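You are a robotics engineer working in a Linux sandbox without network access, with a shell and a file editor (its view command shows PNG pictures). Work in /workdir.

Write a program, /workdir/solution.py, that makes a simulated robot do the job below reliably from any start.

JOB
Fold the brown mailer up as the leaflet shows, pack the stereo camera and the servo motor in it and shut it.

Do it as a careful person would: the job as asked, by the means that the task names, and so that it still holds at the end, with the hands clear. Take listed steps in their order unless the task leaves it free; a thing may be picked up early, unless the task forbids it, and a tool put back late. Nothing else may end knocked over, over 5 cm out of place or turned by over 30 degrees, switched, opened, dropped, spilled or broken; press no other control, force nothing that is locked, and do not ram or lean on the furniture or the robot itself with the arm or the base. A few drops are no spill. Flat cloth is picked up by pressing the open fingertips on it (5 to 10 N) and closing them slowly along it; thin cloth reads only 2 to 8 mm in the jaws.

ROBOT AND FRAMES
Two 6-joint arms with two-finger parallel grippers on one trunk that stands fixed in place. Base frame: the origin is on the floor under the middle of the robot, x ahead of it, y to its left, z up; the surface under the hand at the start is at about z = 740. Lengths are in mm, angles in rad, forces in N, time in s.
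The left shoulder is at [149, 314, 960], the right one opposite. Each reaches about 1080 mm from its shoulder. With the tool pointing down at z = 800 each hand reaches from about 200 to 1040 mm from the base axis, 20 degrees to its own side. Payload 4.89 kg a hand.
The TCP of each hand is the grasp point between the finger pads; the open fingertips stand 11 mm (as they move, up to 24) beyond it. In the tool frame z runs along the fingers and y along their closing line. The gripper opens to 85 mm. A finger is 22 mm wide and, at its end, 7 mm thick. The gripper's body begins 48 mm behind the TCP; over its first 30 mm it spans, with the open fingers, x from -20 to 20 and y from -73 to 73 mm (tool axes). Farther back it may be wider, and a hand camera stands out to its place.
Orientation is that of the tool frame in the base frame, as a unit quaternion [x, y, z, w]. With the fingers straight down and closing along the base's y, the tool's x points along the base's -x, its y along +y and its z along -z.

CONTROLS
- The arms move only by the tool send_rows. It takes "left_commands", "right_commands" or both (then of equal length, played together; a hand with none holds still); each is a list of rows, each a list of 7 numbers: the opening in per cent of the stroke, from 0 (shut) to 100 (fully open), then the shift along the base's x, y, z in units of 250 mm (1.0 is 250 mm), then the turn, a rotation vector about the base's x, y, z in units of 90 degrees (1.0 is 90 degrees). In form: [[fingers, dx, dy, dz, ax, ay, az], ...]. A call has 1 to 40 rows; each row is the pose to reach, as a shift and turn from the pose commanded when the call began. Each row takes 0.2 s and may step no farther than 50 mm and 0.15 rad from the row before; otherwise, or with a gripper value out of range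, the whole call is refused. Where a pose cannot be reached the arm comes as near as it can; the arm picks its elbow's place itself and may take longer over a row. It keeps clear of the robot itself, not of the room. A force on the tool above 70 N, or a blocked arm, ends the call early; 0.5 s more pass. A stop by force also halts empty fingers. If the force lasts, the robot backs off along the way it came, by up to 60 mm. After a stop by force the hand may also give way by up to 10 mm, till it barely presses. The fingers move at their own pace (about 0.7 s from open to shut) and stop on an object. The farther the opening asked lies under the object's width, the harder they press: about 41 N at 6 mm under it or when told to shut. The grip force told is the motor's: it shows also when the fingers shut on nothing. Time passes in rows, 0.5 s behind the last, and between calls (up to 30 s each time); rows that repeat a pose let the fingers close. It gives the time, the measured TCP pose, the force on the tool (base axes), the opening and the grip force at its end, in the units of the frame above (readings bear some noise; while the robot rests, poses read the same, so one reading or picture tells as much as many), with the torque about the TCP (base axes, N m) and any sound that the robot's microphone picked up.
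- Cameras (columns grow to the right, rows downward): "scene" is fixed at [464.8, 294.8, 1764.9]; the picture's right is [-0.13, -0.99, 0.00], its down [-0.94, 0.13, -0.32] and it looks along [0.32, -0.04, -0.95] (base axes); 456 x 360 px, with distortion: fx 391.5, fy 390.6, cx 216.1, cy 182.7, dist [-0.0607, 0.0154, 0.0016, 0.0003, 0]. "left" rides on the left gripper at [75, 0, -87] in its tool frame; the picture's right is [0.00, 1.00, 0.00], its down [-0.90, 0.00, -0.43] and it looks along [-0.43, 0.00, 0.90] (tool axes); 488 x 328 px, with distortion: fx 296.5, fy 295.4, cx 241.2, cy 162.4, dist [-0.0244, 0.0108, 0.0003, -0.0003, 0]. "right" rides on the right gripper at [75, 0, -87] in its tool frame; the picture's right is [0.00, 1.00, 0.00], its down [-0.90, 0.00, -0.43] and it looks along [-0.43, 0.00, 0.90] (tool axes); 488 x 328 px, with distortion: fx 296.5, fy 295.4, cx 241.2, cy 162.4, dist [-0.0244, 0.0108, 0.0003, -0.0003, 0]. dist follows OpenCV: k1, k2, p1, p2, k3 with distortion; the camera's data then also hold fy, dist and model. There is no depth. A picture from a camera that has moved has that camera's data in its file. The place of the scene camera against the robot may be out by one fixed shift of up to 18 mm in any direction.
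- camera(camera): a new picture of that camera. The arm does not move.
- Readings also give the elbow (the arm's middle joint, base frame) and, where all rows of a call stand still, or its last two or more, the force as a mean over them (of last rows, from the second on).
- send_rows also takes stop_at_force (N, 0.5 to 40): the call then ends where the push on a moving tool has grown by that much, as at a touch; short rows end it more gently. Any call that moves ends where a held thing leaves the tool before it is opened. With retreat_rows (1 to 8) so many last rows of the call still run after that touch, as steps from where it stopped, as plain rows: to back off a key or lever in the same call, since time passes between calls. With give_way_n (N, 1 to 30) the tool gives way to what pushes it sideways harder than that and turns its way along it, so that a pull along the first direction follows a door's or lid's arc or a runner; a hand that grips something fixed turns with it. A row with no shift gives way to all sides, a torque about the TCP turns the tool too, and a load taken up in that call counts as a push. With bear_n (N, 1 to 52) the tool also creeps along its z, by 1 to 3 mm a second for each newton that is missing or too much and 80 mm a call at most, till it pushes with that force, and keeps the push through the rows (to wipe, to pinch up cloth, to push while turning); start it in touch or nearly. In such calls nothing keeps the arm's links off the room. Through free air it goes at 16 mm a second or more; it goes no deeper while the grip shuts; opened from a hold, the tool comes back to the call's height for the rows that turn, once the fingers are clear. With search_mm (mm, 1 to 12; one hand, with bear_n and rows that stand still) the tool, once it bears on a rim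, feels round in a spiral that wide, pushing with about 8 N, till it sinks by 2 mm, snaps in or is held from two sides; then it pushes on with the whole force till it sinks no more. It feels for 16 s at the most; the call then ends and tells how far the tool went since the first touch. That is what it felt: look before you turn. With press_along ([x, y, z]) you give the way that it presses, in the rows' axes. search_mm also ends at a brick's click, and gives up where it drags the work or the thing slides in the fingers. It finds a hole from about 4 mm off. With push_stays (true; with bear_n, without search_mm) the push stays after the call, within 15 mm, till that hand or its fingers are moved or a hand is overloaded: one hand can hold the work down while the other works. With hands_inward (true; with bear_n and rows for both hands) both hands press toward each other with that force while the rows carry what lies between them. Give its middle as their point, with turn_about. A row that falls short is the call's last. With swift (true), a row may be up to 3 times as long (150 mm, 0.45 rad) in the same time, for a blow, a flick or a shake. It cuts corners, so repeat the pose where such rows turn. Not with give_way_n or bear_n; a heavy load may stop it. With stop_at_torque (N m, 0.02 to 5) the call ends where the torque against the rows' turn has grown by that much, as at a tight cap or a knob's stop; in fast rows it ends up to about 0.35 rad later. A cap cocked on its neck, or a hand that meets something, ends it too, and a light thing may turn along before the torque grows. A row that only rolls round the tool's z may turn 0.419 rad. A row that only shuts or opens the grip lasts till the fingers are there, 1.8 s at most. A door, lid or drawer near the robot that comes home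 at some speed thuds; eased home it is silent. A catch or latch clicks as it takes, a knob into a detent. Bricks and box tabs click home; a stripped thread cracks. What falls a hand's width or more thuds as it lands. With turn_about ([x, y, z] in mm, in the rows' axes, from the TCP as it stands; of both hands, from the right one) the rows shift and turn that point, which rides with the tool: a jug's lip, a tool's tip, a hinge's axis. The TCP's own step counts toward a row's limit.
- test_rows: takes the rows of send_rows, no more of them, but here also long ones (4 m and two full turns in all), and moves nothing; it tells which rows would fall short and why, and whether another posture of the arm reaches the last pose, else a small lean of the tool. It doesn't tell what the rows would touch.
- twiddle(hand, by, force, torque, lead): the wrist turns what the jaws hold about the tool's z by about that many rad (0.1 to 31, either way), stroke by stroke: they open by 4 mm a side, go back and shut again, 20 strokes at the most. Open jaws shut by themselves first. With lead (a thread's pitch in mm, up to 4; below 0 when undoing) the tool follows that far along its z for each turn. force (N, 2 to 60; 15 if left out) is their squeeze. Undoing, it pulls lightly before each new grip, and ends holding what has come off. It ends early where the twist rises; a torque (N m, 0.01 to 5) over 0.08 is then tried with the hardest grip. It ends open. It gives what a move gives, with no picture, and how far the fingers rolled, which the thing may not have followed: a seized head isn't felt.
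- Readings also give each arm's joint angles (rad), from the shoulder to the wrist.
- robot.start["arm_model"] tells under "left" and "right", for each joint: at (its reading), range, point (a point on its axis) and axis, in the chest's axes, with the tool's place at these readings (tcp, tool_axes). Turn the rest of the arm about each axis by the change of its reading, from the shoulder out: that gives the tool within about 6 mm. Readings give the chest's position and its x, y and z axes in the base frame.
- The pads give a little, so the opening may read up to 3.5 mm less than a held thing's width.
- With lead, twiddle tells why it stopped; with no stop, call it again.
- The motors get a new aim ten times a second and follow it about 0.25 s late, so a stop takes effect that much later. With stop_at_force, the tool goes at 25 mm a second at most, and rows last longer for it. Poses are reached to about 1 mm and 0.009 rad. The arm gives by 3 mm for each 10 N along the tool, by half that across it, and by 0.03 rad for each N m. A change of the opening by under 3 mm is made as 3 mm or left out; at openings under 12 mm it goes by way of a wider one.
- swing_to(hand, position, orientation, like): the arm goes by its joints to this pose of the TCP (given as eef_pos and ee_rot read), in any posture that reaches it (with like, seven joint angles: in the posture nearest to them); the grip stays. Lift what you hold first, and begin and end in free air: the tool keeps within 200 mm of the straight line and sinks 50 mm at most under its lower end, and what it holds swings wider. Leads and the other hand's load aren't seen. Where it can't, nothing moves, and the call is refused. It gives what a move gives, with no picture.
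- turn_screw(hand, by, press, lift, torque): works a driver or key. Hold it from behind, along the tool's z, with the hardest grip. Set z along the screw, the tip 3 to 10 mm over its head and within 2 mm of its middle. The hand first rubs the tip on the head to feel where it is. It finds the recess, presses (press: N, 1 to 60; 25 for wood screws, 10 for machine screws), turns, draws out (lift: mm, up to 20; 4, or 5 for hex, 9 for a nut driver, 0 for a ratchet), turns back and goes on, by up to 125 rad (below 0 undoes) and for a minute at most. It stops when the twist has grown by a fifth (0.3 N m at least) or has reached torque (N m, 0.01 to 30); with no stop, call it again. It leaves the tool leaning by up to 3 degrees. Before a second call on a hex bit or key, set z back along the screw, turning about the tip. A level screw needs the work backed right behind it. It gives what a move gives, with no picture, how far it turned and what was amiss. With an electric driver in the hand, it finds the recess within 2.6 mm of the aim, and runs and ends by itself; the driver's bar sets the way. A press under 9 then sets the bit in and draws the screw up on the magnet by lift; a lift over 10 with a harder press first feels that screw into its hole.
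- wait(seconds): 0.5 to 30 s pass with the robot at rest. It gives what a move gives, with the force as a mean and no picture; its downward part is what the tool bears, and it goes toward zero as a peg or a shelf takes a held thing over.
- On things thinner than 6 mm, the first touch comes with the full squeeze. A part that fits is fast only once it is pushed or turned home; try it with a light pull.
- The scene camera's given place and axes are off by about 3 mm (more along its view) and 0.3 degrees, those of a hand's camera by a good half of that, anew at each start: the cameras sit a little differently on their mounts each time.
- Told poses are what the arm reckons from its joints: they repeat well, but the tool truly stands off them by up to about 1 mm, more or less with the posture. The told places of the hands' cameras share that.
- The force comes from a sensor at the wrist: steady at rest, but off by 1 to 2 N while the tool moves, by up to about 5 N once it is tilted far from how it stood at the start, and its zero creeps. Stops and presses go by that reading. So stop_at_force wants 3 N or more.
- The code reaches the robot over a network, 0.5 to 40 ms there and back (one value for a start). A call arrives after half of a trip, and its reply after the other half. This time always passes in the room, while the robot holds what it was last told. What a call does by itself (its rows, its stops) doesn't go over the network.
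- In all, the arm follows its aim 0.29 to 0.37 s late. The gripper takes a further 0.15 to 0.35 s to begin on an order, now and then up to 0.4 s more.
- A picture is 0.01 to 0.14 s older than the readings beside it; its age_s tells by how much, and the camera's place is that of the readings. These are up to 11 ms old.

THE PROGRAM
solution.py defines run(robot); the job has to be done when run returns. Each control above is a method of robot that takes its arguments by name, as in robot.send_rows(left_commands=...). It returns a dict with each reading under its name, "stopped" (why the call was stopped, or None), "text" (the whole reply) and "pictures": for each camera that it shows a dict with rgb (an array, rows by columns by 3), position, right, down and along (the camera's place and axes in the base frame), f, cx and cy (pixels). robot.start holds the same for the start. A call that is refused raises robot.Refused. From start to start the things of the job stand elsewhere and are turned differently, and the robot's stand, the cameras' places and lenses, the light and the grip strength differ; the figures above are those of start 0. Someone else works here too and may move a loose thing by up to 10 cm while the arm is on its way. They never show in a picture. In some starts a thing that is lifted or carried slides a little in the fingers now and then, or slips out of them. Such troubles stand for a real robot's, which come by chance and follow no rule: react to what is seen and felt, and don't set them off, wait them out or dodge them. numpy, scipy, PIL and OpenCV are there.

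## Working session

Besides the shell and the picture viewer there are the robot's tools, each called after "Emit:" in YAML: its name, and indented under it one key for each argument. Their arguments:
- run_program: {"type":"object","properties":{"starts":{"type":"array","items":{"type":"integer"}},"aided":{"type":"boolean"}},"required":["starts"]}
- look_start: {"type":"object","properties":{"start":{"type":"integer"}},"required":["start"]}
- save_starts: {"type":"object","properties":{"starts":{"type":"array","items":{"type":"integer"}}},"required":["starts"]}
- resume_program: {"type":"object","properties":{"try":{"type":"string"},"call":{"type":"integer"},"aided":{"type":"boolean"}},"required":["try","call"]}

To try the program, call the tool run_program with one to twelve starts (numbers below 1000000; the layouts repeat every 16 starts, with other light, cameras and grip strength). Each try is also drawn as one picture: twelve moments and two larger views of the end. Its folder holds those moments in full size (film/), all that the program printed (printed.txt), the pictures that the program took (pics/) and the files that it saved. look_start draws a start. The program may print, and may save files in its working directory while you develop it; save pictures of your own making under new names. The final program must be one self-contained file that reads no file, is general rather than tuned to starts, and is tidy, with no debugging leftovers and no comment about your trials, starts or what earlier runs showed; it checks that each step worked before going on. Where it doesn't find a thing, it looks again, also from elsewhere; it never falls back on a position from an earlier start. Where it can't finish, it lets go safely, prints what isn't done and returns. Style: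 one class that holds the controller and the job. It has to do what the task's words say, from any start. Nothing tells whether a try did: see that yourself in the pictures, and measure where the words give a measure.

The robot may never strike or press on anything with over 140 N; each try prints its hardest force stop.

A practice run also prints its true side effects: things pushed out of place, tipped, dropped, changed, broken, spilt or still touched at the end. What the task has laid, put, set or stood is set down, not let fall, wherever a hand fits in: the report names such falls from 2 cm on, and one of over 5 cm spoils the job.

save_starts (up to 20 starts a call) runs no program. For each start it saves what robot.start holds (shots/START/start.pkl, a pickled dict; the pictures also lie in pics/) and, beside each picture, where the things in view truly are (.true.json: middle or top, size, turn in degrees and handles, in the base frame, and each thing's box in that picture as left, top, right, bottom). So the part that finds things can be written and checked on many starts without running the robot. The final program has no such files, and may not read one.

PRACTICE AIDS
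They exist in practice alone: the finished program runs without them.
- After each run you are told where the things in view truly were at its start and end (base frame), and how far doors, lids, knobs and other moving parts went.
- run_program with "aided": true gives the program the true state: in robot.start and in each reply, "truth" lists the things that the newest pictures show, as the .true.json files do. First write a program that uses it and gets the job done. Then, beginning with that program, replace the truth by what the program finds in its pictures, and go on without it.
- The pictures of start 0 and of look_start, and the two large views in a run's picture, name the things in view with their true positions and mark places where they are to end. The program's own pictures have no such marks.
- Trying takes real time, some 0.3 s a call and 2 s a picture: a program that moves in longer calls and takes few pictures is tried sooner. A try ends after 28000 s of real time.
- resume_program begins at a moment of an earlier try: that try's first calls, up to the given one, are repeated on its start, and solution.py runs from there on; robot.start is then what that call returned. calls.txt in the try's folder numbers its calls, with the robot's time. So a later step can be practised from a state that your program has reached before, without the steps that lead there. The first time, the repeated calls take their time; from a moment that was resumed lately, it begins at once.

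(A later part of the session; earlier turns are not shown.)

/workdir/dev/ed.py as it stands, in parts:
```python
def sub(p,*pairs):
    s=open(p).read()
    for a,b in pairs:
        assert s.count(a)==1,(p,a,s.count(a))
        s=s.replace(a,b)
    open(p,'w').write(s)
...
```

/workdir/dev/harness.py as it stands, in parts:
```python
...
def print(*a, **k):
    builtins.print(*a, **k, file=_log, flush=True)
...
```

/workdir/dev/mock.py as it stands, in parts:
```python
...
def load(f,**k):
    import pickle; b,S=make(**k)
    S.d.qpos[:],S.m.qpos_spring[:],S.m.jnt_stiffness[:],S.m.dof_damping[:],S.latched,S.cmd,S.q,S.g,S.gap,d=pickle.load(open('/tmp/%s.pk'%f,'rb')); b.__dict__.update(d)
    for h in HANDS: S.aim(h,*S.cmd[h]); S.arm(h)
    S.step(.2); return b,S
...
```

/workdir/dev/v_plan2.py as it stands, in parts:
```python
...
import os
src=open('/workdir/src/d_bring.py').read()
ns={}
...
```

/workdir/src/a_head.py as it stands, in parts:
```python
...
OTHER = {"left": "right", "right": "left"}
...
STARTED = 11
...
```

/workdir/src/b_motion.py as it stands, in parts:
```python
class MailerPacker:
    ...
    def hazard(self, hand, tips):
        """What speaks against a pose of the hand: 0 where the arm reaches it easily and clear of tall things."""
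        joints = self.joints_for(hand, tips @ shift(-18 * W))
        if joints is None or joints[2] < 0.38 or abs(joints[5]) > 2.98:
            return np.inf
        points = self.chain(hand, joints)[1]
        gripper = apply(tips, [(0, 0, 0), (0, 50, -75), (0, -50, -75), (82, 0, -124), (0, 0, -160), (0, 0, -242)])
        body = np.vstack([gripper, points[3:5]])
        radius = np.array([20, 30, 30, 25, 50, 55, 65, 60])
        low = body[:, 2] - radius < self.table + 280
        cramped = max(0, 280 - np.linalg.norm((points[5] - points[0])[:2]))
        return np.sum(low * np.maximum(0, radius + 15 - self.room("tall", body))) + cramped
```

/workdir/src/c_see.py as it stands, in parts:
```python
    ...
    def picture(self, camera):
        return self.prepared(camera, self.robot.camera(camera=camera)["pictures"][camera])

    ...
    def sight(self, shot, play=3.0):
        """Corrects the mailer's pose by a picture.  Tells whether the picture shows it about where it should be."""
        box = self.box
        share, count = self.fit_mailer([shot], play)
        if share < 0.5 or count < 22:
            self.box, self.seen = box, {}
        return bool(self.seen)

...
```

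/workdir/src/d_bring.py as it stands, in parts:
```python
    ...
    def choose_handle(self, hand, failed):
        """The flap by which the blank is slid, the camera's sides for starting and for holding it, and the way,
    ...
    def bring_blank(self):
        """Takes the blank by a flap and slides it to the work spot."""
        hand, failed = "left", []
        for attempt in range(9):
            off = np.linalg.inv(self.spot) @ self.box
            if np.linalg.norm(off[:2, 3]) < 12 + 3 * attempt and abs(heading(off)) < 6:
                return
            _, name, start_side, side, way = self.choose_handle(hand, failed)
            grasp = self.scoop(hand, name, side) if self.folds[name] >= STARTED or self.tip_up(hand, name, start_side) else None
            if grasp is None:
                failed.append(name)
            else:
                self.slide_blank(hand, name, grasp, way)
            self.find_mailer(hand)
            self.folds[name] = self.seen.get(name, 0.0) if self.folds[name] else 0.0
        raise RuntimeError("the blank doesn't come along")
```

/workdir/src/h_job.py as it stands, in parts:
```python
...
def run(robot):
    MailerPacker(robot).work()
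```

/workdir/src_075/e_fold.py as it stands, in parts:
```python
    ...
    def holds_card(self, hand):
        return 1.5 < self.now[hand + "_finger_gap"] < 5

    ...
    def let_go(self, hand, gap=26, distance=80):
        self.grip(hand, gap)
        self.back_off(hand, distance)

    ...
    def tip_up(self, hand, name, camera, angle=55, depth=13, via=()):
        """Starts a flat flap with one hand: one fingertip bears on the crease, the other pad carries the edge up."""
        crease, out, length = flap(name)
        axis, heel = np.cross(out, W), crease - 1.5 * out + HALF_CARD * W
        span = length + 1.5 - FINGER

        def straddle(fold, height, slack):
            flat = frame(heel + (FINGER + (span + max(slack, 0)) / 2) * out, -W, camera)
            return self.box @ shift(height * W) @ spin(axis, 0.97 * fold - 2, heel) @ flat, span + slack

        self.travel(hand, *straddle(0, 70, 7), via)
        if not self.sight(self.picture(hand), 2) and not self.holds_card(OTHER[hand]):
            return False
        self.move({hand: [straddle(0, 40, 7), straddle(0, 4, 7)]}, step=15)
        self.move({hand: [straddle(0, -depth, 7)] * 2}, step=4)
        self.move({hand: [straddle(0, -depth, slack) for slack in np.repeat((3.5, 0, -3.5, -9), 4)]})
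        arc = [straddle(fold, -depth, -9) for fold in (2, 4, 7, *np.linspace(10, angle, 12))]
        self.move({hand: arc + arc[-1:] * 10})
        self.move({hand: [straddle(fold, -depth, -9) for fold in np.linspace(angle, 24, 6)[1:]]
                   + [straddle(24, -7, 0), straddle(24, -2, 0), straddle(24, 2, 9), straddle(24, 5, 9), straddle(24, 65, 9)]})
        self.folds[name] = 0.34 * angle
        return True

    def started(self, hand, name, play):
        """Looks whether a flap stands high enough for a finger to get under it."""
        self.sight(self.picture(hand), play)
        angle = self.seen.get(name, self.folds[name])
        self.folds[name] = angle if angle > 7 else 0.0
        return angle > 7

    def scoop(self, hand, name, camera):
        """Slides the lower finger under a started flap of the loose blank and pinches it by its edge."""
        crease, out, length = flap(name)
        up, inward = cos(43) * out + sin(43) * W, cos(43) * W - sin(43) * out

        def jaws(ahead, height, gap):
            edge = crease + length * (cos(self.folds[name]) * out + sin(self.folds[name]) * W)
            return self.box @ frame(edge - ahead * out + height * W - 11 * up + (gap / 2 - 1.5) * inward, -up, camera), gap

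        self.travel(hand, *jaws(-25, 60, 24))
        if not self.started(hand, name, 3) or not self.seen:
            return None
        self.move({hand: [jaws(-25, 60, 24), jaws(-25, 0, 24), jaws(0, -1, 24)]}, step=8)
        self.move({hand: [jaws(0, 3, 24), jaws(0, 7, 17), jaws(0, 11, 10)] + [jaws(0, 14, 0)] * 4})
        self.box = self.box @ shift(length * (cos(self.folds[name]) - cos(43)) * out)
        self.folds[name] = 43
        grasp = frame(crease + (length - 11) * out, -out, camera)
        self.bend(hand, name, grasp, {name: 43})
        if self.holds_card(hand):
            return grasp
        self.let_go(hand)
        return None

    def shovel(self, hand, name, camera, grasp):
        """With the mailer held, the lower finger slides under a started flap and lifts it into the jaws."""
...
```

```bash
cd /workdir; python3 - <<'E'
exec(open('/workdir/dev/ed.py').read())
sub('src/b_motion.py',
 ('if joints is None or joints[2] < 0.38 or abs(joints[5]) > 2.98:','if joints is None or not 0.38 < joints[2] < 2.76 or joints[3] > 4.2 or abs(joints[5]) > 2.98:'),
 ('cramped = max(0, 280 - np.linalg.norm((points[5] - points[0])[:2]))','cramped = 200 * max(0, joints[2] - 2.62) + max(0, 170 - points[3:5, 0].min())'))
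sub('src/e_fold.py',
 ('''        if not self.sight(self.picture(hand), 2) and not self.holds_card(OTHER[hand]):
            return False
''','''        if self.started(hand, name, 2) and self.folds[name] >= STARTED:
            return True
        if not self.seen and not self.holds_card(OTHER[hand]):
            return False
'''),
 ('''        self.sight(self.picture(hand), play)
        angle = self.seen.get(name, self.folds[name])
''','''        shot, thought = self.picture(hand), self.folds[name]
        for self.folds[name] in (thought, 20, 40, 3):
            if self.sight(shot, play):
                break
        angle = self.seen.get(name, thought)
'''),
 ('''            return grasp
        self.let_go(hand)
        return None
''','''            return grasp
        self.let_go(hand)
        self.folds[name] = 25
        return None
'''))
sub('src/d_bring.py',('self.folds[name] = self.seen.get(name, 0.0) if self.folds[name] else 0.0','self.folds[name] = self.seen.get(name, self.folds[name]) if self.folds[name] else 0.0'))
E
cat > dev/v_plan3.py <<'E'
exec(open('/workdir/dev/off.py').read())
from multiprocessing import Pool
def one(run):
    d=glob.glob('/workdir/runs/'+run)[0]
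    n,state,truth=pickle.load(open(d+'/state_bring_blank.pk','rb'))
    b=MailerPacker.__new__(MailerPacker); b.__dict__.update(state)
    c,name,s1,s2,way=b.choose_handle('left',[])
    out='%s L%d %.0f %s %d/%d:'%(run,int(run.split('start')[1])%16,c,name,s2[1],len(way))
    for k in sorted({*range(3,len(way),3),len(way)-1}):
        b.box=way[k]; b.folds[name]=36
        try: c2,n2,_,s,w=b.choose_handle('left',[]); out+=' %d:%s%.0f%s'%(k,''.join(x[0] for x in n2.split()),c2,'' if len(w)==31 else '(%d)'%len(w))
        except RuntimeError: out+=' %d:NONE'%k
    return out
for o in Pool(4).imap(one,sys.argv[1:]): print(o,flush=True)
E
nproc; time python3 dev/v_plan3.py 077_start6006 075_start54 075_start70 075_start62 069_start46 075_start51 069_start35 075_start52 075_start44 075_start47 075_start56 069_start43 075_start42 075_start45 075_start48 075_start55 069_start37 069_start41
```

```text
2
077_start6006 L6 203 right inner 1/21: 3:ri175(21) 6:li181(25) 9:li180(23) 12:li64 15:li81 18:NONE 20:NONE
075_start54 L6 185 right inner 1/31: 3:ri135 6:li174(29) 9:li171(29) 12:li85 15:li129 18:NONE 21:NONE 24:lw192 27:lw186 30:li36
075_start70 L6 198 right inner 1/31: 3:ri172(19) 6:li169(29) 9:li171(27) 12:li89 15:li125 18:NONE 21:lw206 24:lw188 27:li68 30:li37
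075_start62 L14 149 right inner 1/31: 3:ri124 6:ri132 9:ri142 12:li153(29) 15:li149(29) 18:li79 21:NONE 24:lw200 27:lw186 30:li34
069_start46 L14 146 right inner 1/31: 3:ri121 6:ri123 9:li155(29) 12:li151(29) 15:li64 18:li109 21:NONE 24:lw189 27:lw185 30:li35
075_start51 L3 144 right inner 1/31: 3:ri111 6:ri115 9:li191(29) 12:li189(29) 15:li124 18:li120 21:li138 24:rw370(9) 27:lw199 30:ri27
069_start35 L3 147 right inner 1/31: 3:ri118 6:li186(29) 9:li188(29) 12:li107 15:li126 18:li87 21:rw274 24:NONE 27:lw206 30:ri35
075_start52 L4 71 right inner -1/31: 3:ri41 6:ri36 9:ri39 12:ri36 15:ri23 18:ri17 21:ri13 24:ri9 27:ri8 30:li35
075_start44 L12 68 right inner -1/31: 3:ri34 6:ri31 9:ri29 12:ri28 15:ri25 18:ri22 21:ri17 24:ri12 27:ri10 30:li37
075_start47 L15 62 right inner -1/31: 3:ri29 6:ri26 9:ri24 12:ri22 15:ri20 18:ri17 21:ri13 24:ri10 27:li34 30:li34
075_start56 L8 66 right inner -1/31: 3:ri34 6:ri31 9:ri29 12:ri27 15:ri24 18:ri21 21:ri16 24:ri12 27:ri11 30:li38
069_start43 L11 55 left inner -1/31: 3:li21 6:li18 9:li15 12:li13 15:li12 18:li10 21:li7 24:li6 27:li3 30:li2
075_start42 L10 62 right inner -1/31: 3:ri27 6:ri23 9:ri20 12:ri17 15:ri15 18:ri12 21:ri10 24:li34 27:li32 30:li33
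075_start45 L13 60 right inner -1/31: 3:ri26 6:ri22 9:ri20 12:ri18 15:ri16 18:ri13 21:li37 24:li35 27:li33 30:li32
075_start48 L0 66 right inner -1/31: 3:ri29 6:ri24 9:ri21 12:ri19 15:ri16 18:ri14 21:ri10 24:ri7 27:li32 30:li33
075_start55 L7 65 right inner -1/31: 3:ri29 6:ri25 9:ri22 12:ri19 15:ri17 18:ri14 21:ri10 24:li35 27:li33 30:li32
069_start37 L5 60 left inner -1/31: 3:li25 6:li21 9:li17 12:li14 15:li11 18:li8 21:li6 24:li4 27:li3 30:li2
069_start41 L9 65 right inner -1/31: 3:ri31 6:ri26 9:ri22 12:ri20 15:ri18 18:ri16 21:ri14 24:ri11 27:ri8 30:li32
real	3m20.212s
user	5m58.800s
sys	0m34.432s
```

```bash
cd /workdir && ls && wc -l src/*.py && cat src/d_bring.py
```

```text
dev
pics
runs
shots
solution.py
src
src_045
src_055
src_064
src_075
start0
  165 src/a_head.py
  183 src/b_motion.py
  283 src/c_see.py
  115 src/d_bring.py
  327 src/e_fold.py
  169 src/f_pack.py
   93 src/g_shut.py
  100 src/h_job.py
 1435 total
    # ------------------------------------------------------------------ bringing the blank near

    def work_spot(self):
        """A place in front of the robot where the blank lies squarely on the table, with room for both hands."""
        fingers = [(s * u, v, 0) for s in (-1, 1) for u, v in ((228, 0), (150, 77), (42, -132))]

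        def cost(spot):
            rim = apply(spot, RIM)
            return (np.maximum(0, 12 - self.room("edge", apply(spot, fingers))).sum()
                    + 2 * max(0, 40 - self.room("edge", apply(spot, SERVO_PLACE)))
                    + max(0, -self.room("edge", rim).min()) / 2 + 2 * max(0, 40 - self.room("things", rim).min())
                    + np.linalg.norm(spot[:2, 3] - (420, 0)) / 15)

        return min((placed(x, y, self.table + HALF_CARD, -90) for x in range(400, 640, 5) for y in range(-80, 101, 5)), key=cost)

    def plan_slide(self, goal, turn):
        """The poses by which the blank slides to `goal` while it turns by `turn`, and what speaks against them."""
        start, parts = self.box, np.linspace(0, 1, 31)
        bulges = np.stack([np.sin(k * np.pi * parts) / k for k in (1, 2, 3)], 1)
        first, last = np.r_[start[:2, 3], heading(start)], np.r_[goal[:2, 3], heading(start) + turn]
        straight = first + parts[:, None] * (last - first)
        items = [apply(pose, ITEM_OUTLINES[name] * (0.7, 0, 0))[:2, :2] for name, pose in self.items.items()]

        def clearance(points):
            room = self.room("things", points)
            for name, ends in zip(self.items, items):
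                room = np.minimum(room, np.linalg.norm(points[..., None, :] - ends, axis=-1).min(-1) - ITEM_OUTLINES[name][0, 1])
            return room

        def costs(weights):
            paths = straight + bulges @ weights
            rim_and_middle = np.r_[RIM[:, 0] + 1j * RIM[:, 1], 45j]
            turned = np.exp(1j * np.radians(paths[..., 2:])) * rim_and_middle + paths[..., :1] + 1j * paths[..., 1:2]
            points = np.stack([turned.real, turned.imag], -1)
            edge, length = self.room("edge", points), np.linalg.norm(np.diff(paths, axis=1) * (1, 1, 3), axis=-1).sum(1)
            return ((np.maximum(0, 28 - clearance(points).min(-1)) ** 2).sum(1) / 40 + np.maximum(0, 80 - edge[..., -1]).sum(1)
                    + np.maximum(0, -edge).mean(-1).sum(1) / 4 + length / 15)

        random, mean, spread = np.random.default_rng(0), np.zeros((3, 3)), np.tile([70.0, 70, 25], (3, 1))
        for _ in range(9):
            guesses = mean + spread * random.standard_normal((60, 3, 3))
            best = guesses[np.argsort(costs(guesses))[:10]]
            mean, spread = best.mean(0), 0.3 * spread + 0.7 * best.std(0)
        return [placed(x, y, start[2, 3], yaw) for x, y, yaw in straight + bulges @ mean], costs(mean[None])[0]

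    def choose_handle(self, hand, failed):
        """The flap by which the blank is slid, the camera's sides for starting and for holding it, and the way,
        which ends early where the wrist has to take a new grip.  `failed` lists the flaps tried in vain."""
        turn = wrapped(heading(self.spot) - heading(self.box))
        slides = [self.plan_slide(self.spot, angle) for angle in (turn, turn - 360 * np.sign(turn)) if abs(angle) < 250]
        choices = []
        for name in ("left inner", "right inner", "left wing", "right wing"):
            crease, out, length = flap(name)

            def holding(fold, reach, side):
                up = cos(fold) * out + sin(fold) * W
                return frame(crease + reach * up, -up, side * V)

            def starting(side):
                flat = frame(crease + 28 * out - 10 * W, -W, side * V)
                arc = self.hazards(hand, [self.box @ spin(np.cross(out, W), fold, crease) @ flat for fold in range(0, 56, 11)])
                return sum(hazard for hazard, _ in arc) / 3 if len(arc) == 6 else np.inf

            fingers = apply(self.box, [crease + (length + ahead) * out for ahead in (10, 35)])
            cost = 3 * np.maximum(0, 25 - self.room("things", fingers)).sum() + 25 * failed.count(name) ** 2
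            for pose in self.items.values():
                cost += 3 * np.maximum(0, 62 - np.linalg.norm((fingers - pose[:3, 3])[:, :2], axis=1)).sum()
            starts = {side: 0 for side in (-1, 1)}
            if self.folds[name] < STARTED:
                cost += 30 + 150 * ("wing" in name) + 10 * max(0, 12 - self.room("edge", apply(self.box, crease - 5 * out)))
                starts = {side: starting(side) for side in starts}
            for side in (-1, 1):
                start, start_side = min((hazard + 10 * (other != side), other) for other, hazard in starts.items())
                scoop = [self.box @ holding(fold, reach, side)
                         for fold, reach in ((43, length + 45), (43, length - 25), (59, length - 11))]
                for way, slide in slides if np.isfinite(start) else ():
                    along = self.hazards(hand, scoop + [pose @ holding(75, length - 11, side) for pose in way[::2]])
                    for count in range(len(scoop) + 5, len(along) + 1):
                        end = 2 * (count - len(scoop)) - 1
                        total = cost + start + slide + sum(hazard for hazard, _ in along[:count]) / 2 + 4 * abs(along[count - 1][1])
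                        choices.append((total + (end < len(way)) * (194 - 4 * end), name, start_side * V, side * V, way[:end]))
        if not choices:
            raise RuntimeError("no flap of the blank is within reach")
        return min(choices, key=lambda choice: choice[0])

    def slide_blank(self, hand, name, grasp, way):
        """The flap's spring sends the blank a little away from the hand as it lets go; the way allows for that."""
        self.bend(hand, name, grasp, {name: 75})
        handle, kick = np.linalg.inv(self.box) @ self.panel(name) @ grasp, 8 * flap(name)[1]
        self.move({hand: [(pose @ shift(part * kick) @ handle, 0) for pose, part in zip(way, np.linspace(0, 1, len(way)))]},
                  step=16, turn=3.5, carrying=True)
        reached = self.tips(hand) @ np.linalg.inv(handle)
        self.box = placed(*reached[:2, 3], self.table + HALF_CARD, heading(reached))
        if self.hazard(hand, self.panel(name, {name: 58}) @ grasp) < 10:
            self.bend(hand, name, grasp, {name: 58})
        self.grip(hand, 30)
        self.move({hand: [(shift(70 * W) @ self.tips(hand), 30)]})
        self.box, self.folds[name] = self.box @ shift(-kick), 36

    def bring_blank(self):
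        """Takes the blank by a flap and slides it to the work spot."""
        hand, failed = "left", []
        for attempt in range(9):
            off = np.linalg.inv(self.spot) @ self.box
            if np.linalg.norm(off[:2, 3]) < 12 + 3 * attempt and abs(heading(off)) < 6:
                return
            _, name, start_side, side, way = self.choose_handle(hand, failed)
            grasp = self.scoop(hand, name, side) if self.folds[name] >= STARTED or self.tip_up(hand, name, start_side) else None
            if grasp is None:
                failed.append(name)
            else:
                self.slide_blank(hand, name, grasp, way)
            self.find_mailer(hand)
            self.folds[name] = self.seen.get(name, self.folds[name]) if self.folds[name] else 0.0
        raise RuntimeError("the blank doesn't come along")
```

```bash
cd /workdir && cat src/a_head.py src/b_motion.py && cat dev/v_plan3.py
```

```text
"""Folds the brown mailer, packs the stereo camera and the servo motor in it and shuts it.

Lengths are in mm and angles in degrees unless said otherwise.  The mailer's frame has its origin in the
middle of the base panel, u to the mailer's right, v toward the lid and w up.  Points on the card are
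given as they lie on the flat blank.  A hand's pose is that of the middle between its fingertips.
"""
import re

import cv2
import numpy as np
from scipy.spatial.transform import Rotation

HANDS = ("left", "right")
SIDE = {"left": -1, "right": 1}
OTHER = {"left": "right", "right": "left"}
U, V, W = np.eye(3)
OPEN = 85.0
HALF_CARD = 1.5
FINGER = 6.5
STARTED = 11
CAMERA, SERVO = "stereo camera", "servo motor"
ITEM_OUTLINES = {name: np.array([(x, y, 0), (-x, y, 0), (-x, -y, 0), (x, -y, 0)])
                 for name, x, y in ((CAMERA, 45, 17), (SERVO, 27, 22))}
SERVO_PLACE = np.array([25.0, -178, -HALF_CARD])
LOOKOUTS = ((420, 0), (800, 100), (850, 400))
MAP_CORNER, MAP_CELLS, MAP_CELL = np.array([100, -700]), (260, 340), 5


def sin(degrees):
    return np.sin(np.radians(degrees))


def cos(degrees):
    return np.cos(np.radians(degrees))


def unit(vector):
    return np.asarray(vector, float) / np.linalg.norm(vector)


def shift(*vector):
    pose = np.eye(4)
    pose[:3, 3] = np.ravel(vector)
    return pose


def spin(axis, degrees, about=(0, 0, 0)):
    pose = np.eye(4)
    pose[:3, :3] = cv2.Rodrigues(unit(axis) * np.radians(degrees))[0]
    pose[:3, 3] = about - pose[:3, :3] @ about
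    return pose


def frame(origin, along, camera):
    """The hand's pose with the fingers pointing `along` and its camera on the side `camera`."""
    z = unit(along)
    y = unit(np.cross(z, camera))
    pose = shift(origin)
    pose[:3, :3] = np.column_stack([np.cross(y, z), y, z])
    return pose


def apply(pose, points):
    return np.asarray(points, float) @ pose[:3, :3].T + pose[:3, 3]


def nudge(offset):
    """The pose for a small shift (the first three numbers) and a small turn in degrees (the last three)."""
    pose = shift(offset[:3])
    pose[:3, :3] = cv2.Rodrigues(np.radians(offset[3:6]))[0]
    return pose


def placed(x, y, z, yaw):
    return shift(x, y, z) @ spin(W, yaw)


def level(azimuth):
    return np.array([cos(azimuth), sin(azimuth), 0.0])


def heading(pose):
    return np.degrees(np.arctan2(pose[1, 0], pose[0, 0]))


def wrapped(degrees):
    return (degrees + 180) % 360 - 180


def turn_between(first, second):
    return Rotation.from_matrix(second[:3, :3] @ first[:3, :3].T).as_rotvec()


def tip_reach(gap):
    """How far the fingertips stand beyond the TCP: they swing forward as the gripper shuts."""
    return 11 + 57.15 * (np.sqrt(1 - (gap / 114.3 - 0.103) ** 2) - 0.767)


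def hues(colours):
    """How much warmer than the table these colours are, and how light."""
    return np.log((colours[..., 0] + 1e-3) / (colours[..., 2] + 1e-3)), colours.mean(-1)


def disc(radius):
    return cv2.getStructuringElement(cv2.MORPH_ELLIPSE, (2 * int(radius) + 1,) * 2)


def blobs(mask):
    return cv2.findContours(mask, cv2.RETR_EXTERNAL, cv2.CHAIN_APPROX_SIMPLE)[0]


def creases():
    """For each panel of the blank: the panel it hangs on, a point on the crease and the crease's axis."""
    table = {"front": (None, -54 * V, -U), "back": (None, 54 * V, U),
             "lid": ("back", 113 * V, U), "tuck": ("lid", 217.5 * V, U)}
    for side, s in SIDE.items():
        for name, parent, u in (("front ear", "front", 85), ("back ear", "back", 85), ("wing", "lid", 77),
                                ("outer", None, 88), ("top", side + " outer", 147), ("inner", side + " top", 154)):
            table[f"{side} {name}"] = (parent, s * u * U, -s * V)
    return table


def outlines():
    """For each panel of the blank (None is the base): the corners of its outline."""
    halves = {None: [(88, -54), (88, 54)], "back": [(85, 54), (85, 113)], "lid": [(77, 113), (77, 217.5)],
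              "front": [(0, -102.5), (7, -105.5), (10, -112.5), (85, -112.5), (85, -54)],
              "tuck": [(73, 217.5), (73, 251), (71.5, 258.5), (67, 265), (60.5, 269), (53, 270.5)]}
    table = {name: half + [(-u, v) for u, v in half[::-1] if u] for name, half in halves.items()}
    ear = [(85, 56), (131, 56), (134.5, 59), (134.5, 95), (108, 109.5), (85, 111)]
    inner = [(154, 51), (211, 48), (211, 36), (213.5, 35), (213.5, 20), (211, 19)]
    right = {"front ear": [(u, -v) for u, v in ear], "back ear": ear,
             "wing": [(77, 116), (83, 116.5), (98, 126), (114, 141), (126.5, 160), (126.5, 194), (77, 211)],
             "outer": [(88, -55), (147, -55), (147, 55), (88, 55)], "top": [(147, -52), (154, -52), (154, 52), (147, 52)],
             "inner": inner + [(u, -v) for u, v in inner[::-1]]}
    for side, s in SIDE.items():
        table.update({f"{side} {name}": [(s * u, v) for u, v in corners] for name, corners in right.items()})
    return {name: np.array([(u, v, 0.0) for u, v in corners]) for name, corners in table.items()}


def edge_marks(corners, spacing=6):
    """Points along an outline, away from its corners, and the outward direction at each."""
    points, outward = [], []
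    ahead = np.roll(corners, -1, axis=0) - corners
    sense = np.sign(np.cross(corners, ahead)[:, 2].sum())
    for corner, edge in zip(corners, ahead):
        count = int(np.linalg.norm(edge) / spacing)
        points += [corner + (k + 0.5) / count * edge for k in range(count)]
        outward += [sense * np.cross(unit(edge), W)] * count
    return np.array(points), np.array(outward)


CREASES = creases()
OUTLINES = outlines()
RIM = np.vstack([edge_marks(corners, 18)[0].reshape(-1, 3) for corners in OUTLINES.values()] + list(OUTLINES.values()))
MARKS = {name: edge_marks(corners) for name, corners in OUTLINES.items()}


def flap(name):
    """Where a flap is best started: a point on its crease, the way to its edge and how far that is."""
    if name == "front":
        return np.array([-42.0, -54, 0]), -V, 58.5
    side, kind = name.split(" ", 1)
    u, v, length = {"back ear": (85, 77, 49.5), "inner": (154, 0, 57), "wing": (77, 177, 49.5)}[kind]
    return np.array([SIDE[side] * u, v, 0.0]), SIDE[side] * U, length


class MailerPacker:
    def __init__(self, robot):
        self.robot = robot
        self.now = dict(robot.start)
        self.arms = robot.start["arm_model"]
        self.aim = {hand: self.measured(hand) for hand in HANDS}
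        self.gap = {hand: min(OPEN, self.now[hand + "_finger_gap"]) for hand in HANDS}
        self.table = 740.0
        self.box = self.spot = shift(700, 0, self.table + HALF_CARD)
        self.folds = dict.fromkeys(CREASES, 0.0)
        self.clicks, self.pushing = 0, set()
        self.unloaded = {hand: self.force(hand) for hand in HANDS}
        self.items, self.packed, self.casts, self.maps, self.seen = {}, {}, {}, {}, {}
        self.mounts = {camera: np.zeros(6) for camera in (*HANDS, "scene")}

    # ------------------------------------------------------------------ arms

    def measured(self, hand):
        pose = shift(self.now[hand + "_eef_pos"])
        pose[:3, :3] = Rotation.from_quat(self.now[hand + "_ee_rot"]).as_matrix()
        return pose

    def tips(self, hand):
        return self.aim[hand] @ shift(tip_reach(self.gap[hand]) * W)

    def force(self, hand):
        return np.array(self.now[hand + "_force"], float)

    def chain(self, hand, joints):
        """The TCP's pose at these joint angles (rad), with a point on each joint's axis and the axes."""
        arm = self.arms[hand]
        pose, points, axes = shift(self.now["chest position"]), [], []
        for k, angle in zip((0, 1, 3, 4, 5, 6), joints):
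            point, axis = np.array(arm["point"][k]), np.array(arm["axis"][k])
            points.append(apply(pose, point))
            axes.append(pose[:3, :3] @ axis)
            pose = pose @ spin(axis, np.degrees(angle - arm["at"][k]), point)
        tool = frame(arm["tcp"], arm["tool_axes"][2], arm["tool_axes"][0])
        return pose @ tool, np.array(points), np.array(axes)

    def joints_for(self, hand, tcp):
        """Joint angles for a pose of the TCP in the arm's starting posture, or None where it is out of reach."""
        joints = np.delete(self.arms[hand]["at"], 2).astype(float)
        for _ in range(40):
            pose, points, axes = self.chain(hand, joints)
            z = pose[:3, 2]
            error = np.r_[(tcp[:3, 3] - pose[:3, 3]) / 300, np.cross(z, tcp[:3, 2])]
            if np.abs(error).max() < 1e-3:
                roll = turn_between(pose, tcp) @ axes[5]
                joints[5] = (joints[5] + roll + np.pi) % (2 * np.pi) - np.pi
                return joints
            slope = np.hstack([np.cross(axes, pose[:3, 3] - points) / 300, axes - np.outer(axes @ z, z)])[:5].T
            step = np.linalg.solve(slope.T @ slope + 1e-4 * np.eye(5), slope.T @ error)
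            joints[:5] += step * min(1, 0.35 / np.abs(step).max())
        return None

    def rows_for(self, hand, way, step, turn):
        """Cuts a list of (pose, gap) into short steps."""
        last, rows = self.tips(hand), []
        for pose, gap in way:
            move, rotation = pose[:3, 3] - last[:3, 3], turn_between(last, pose)
            swing = 24 * np.linalg.norm(rotation)
            count = int(np.ceil(max(np.linalg.norm(move) / step, (np.linalg.norm(move) + swing) / 36,
                                    np.degrees(np.linalg.norm(rotation)) / turn, 1) - 1e-6))
            for part in np.arange(1, count + 1) / count:
                row = shift(last[:3, 3] + part * move)
                row[:3, :3] = cv2.Rodrigues(part * rotation)[0] @ last[:3, :3]
                rows.append((row, gap))
            last = pose
        return rows

    def move(self, ways, step=36, turn=8, carrying=False, **options):
        """Plays a list of (pose, gap) for one or both hands.  Gives the reason of an early stop, or None.
        Card that moves in the jaws is reported as lost; that ends the move only if the hand is `carrying`."""
        rows = {hand: self.rows_for(hand, way, step, turn) for hand, way in ways.items()}
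        while any(rows.values()):
            count = min(40, max(map(len, rows.values())))
            parts = {hand: [(pose @ shift(-tip_reach(gap) * W), gap) for pose, gap in (way + way[-1:] * count)[:count]]
                     for hand, way in rows.items() if way}
            commands = {hand + "_commands": [
                [float(np.clip(100 * gap / OPEN, 0, 100))]
                + ((pose[:3, 3] - self.aim[hand][:3, 3]) / 250).tolist()
                + (turn_between(self.aim[hand], pose) / (np.pi / 2)).tolist() for pose, gap in part]
                for hand, part in parts.items()}
            self.now.update(self.robot.send_rows(**commands, **options))
            self.clicks += self.now["text"].count("click")
            stop, row = self.now["stopped"], re.search(r"stopped in row (\d+)", self.now["text"])
            done = min(count, int(row[1])) if stop and row else count
            for hand, part in parts.items():
                self.aim[hand], self.gap[hand] = part[done - 1]
            if stop:
                rows = {hand: rows[hand][min(done, len(rows[hand])) - 1:] if rows.get(hand) else [(self.tips(hand), self.gap[hand])]
                        for hand in HANDS if hand in rows or hand not in self.pushing}
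            else:
                rows = {hand: way[done:] for hand, way in rows.items()}
            for hand in HANDS:
                if stop or hand in parts and hand in self.pushing:
                    self.aim[hand] = self.measured(hand)
            self.pushing -= set(parts)
            if stop and (carrying or "left the tool" not in self.now["text"]):
                return stop
            rows = {hand: self.rows_for(hand, way, step, turn) for hand, way in rows.items()}
        return None

    def push_down(self, hand, newtons):
        """The hand keeps pushing down with this force until it is moved again."""
        self.move({hand: [(self.tips(hand), self.gap[hand])] * 8}, bear_n=float(newtons + self.unloaded[hand][2]),
                  press_along=[0, 0, -1], push_stays=True)
        self.pushing.add(hand)

    def grip(self, hand, gap):
        self.move({hand: [(self.tips(hand), gap)] * 4})

    def back_off(self, hand, distance, gap=None):
        self.move({hand: [(self.tips(hand) @ shift(-distance * W), self.gap[hand] if gap is None else gap)]})

    def route(self, hand, goal, gap, via=()):
        """A way through free air over the points `via`; the hand turns as its joints allow."""
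        start = self.tips(hand)
        first = np.delete(self.now[hand + "_joint angles"], 2)
        last = self.joints_for(hand, goal @ shift(-tip_reach(gap) * W))
        if last is None:
            raise RuntimeError(f"the {hand} hand can't reach its place")
        corners = np.array([start[:3, 3], *via, goal[:3, 3]])
        lengths = np.r_[0, np.cumsum(np.linalg.norm(np.diff(corners, axis=0), axis=1) + 1e-6)]
        count = int(max(lengths[-1] / 30, np.abs(last - first).max() / 0.1, 1)) + 1
        way = []
        for part in np.arange(1, count) / count:
            pose = self.chain(hand, first + part * (last - first))[0]
            pose[:3, 3] = [np.interp(part * lengths[-1], lengths, axis) for axis in corners.T]
            way.append((pose, gap))
        return way + [(goal, gap)]

    def travel(self, hand, goal, gap, via=()):
        """Goes to a pose in free air.  There the hand must stand where it is aimed, which sets the aim right."""
        if self.move({hand: self.route(hand, goal, gap, via)}):
            raise RuntimeError(f"the {hand} hand met something on its way")
        off = np.linalg.inv(self.aim[hand]) @ self.measured(hand)
        astray = np.linalg.norm(off[:3, 3]) > 1.6 or np.linalg.norm(turn_between(off, np.eye(4))) > 0.02
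        if astray and "out of reach" not in self.now["text"]:
            self.now.update(self.robot.wait(seconds=0.5))
            self.aim[hand] = self.measured(hand)
            self.move({hand: [(goal, gap)]})
        self.unloaded[hand] = self.force(hand)

    def fly(self, hand, goal, gap):
        """Up, across and down, well over the things that lie on the table."""
        ends = [self.tips(hand)[:3, 3], goal[:3, 3]]
        self.travel(hand, goal, gap, [(*end[:2], max(end[2], self.table + 130)) for end in ends])

    def park(self, *hands):
        """Takes the hands up and aside, out of the scene camera's view."""
        ways = {}
        for hand in hands:
            goal = frame((370, -490 * SIDE[hand], self.table + 350), -W, -U)
            ways[hand] = self.route(hand, goal, OPEN, [(*self.tips(hand)[:2, 3], max(self.tips(hand)[2, 3], self.table + 300))])
        self.move(ways)

    def hazards(self, hand, poses):
        """The hazard and the wrist's roll for poses that follow one another, as far as the arm can follow them."""
        found = []
        for pose in poses:
            hazard = self.hazard(hand, pose)
            roll = self.joints_for(hand, pose @ shift(-18 * W))[5] if np.isfinite(hazard) else np.nan
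            if np.isnan(roll) or found and abs(roll - found[-1][1]) > np.pi:
                break
            found.append((hazard, roll))
        return found

    def hazard(self, hand, tips):
        """What speaks against a pose of the hand: 0 where the arm reaches it easily and clear of tall things."""
        joints = self.joints_for(hand, tips @ shift(-18 * W))
        if joints is None or not 0.38 < joints[2] < 2.76 or joints[3] > 4.2 or abs(joints[5]) > 2.98:
            return np.inf
        points = self.chain(hand, joints)[1]
        gripper = apply(tips, [(0, 0, 0), (0, 50, -75), (0, -50, -75), (82, 0, -124), (0, 0, -160), (0, 0, -242)])
        body = np.vstack([gripper, points[3:5]])
        radius = np.array([20, 30, 30, 25, 50, 55, 65, 60])
        low = body[:, 2] - radius < self.table + 280
        cramped = 200 * max(0, joints[2] - 2.62) + max(0, 170 - points[3:5, 0].min())
        return np.sum(low * np.maximum(0, radius + 15 - self.room("tall", body))) + cramped

exec(open('/workdir/dev/off.py').read())
from multiprocessing import Pool
def one(run):
    d=glob.glob('/workdir/runs/'+run)[0]
    n,state,truth=pickle.load(open(d+'/state_bring_blank.pk','rb'))
    b=MailerPacker.__new__(MailerPacker); b.__dict__.update(state)
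    c,name,s1,s2,way=b.choose_handle('left',[])
    out='%s L%d %.0f %s %d/%d:'%(run,int(run.split('start')[1])%16,c,name,s2[1],len(way))
    for k in sorted({*range(3,len(way),3),len(way)-1}):
        b.box=way[k]; b.folds[name]=36
        try: c2,n2,_,s,w=b.choose_handle('left',[]); out+=' %d:%s%.0f%s'%(k,''.join(x[0] for x in n2.split()),c2,'' if len(w)==31 else '(%d)'%len(w))
        except RuntimeError: out+=' %d:NONE'%k
    return out
for o in Pool(4).imap(one,sys.argv[1:]): print(o,flush=True)
```

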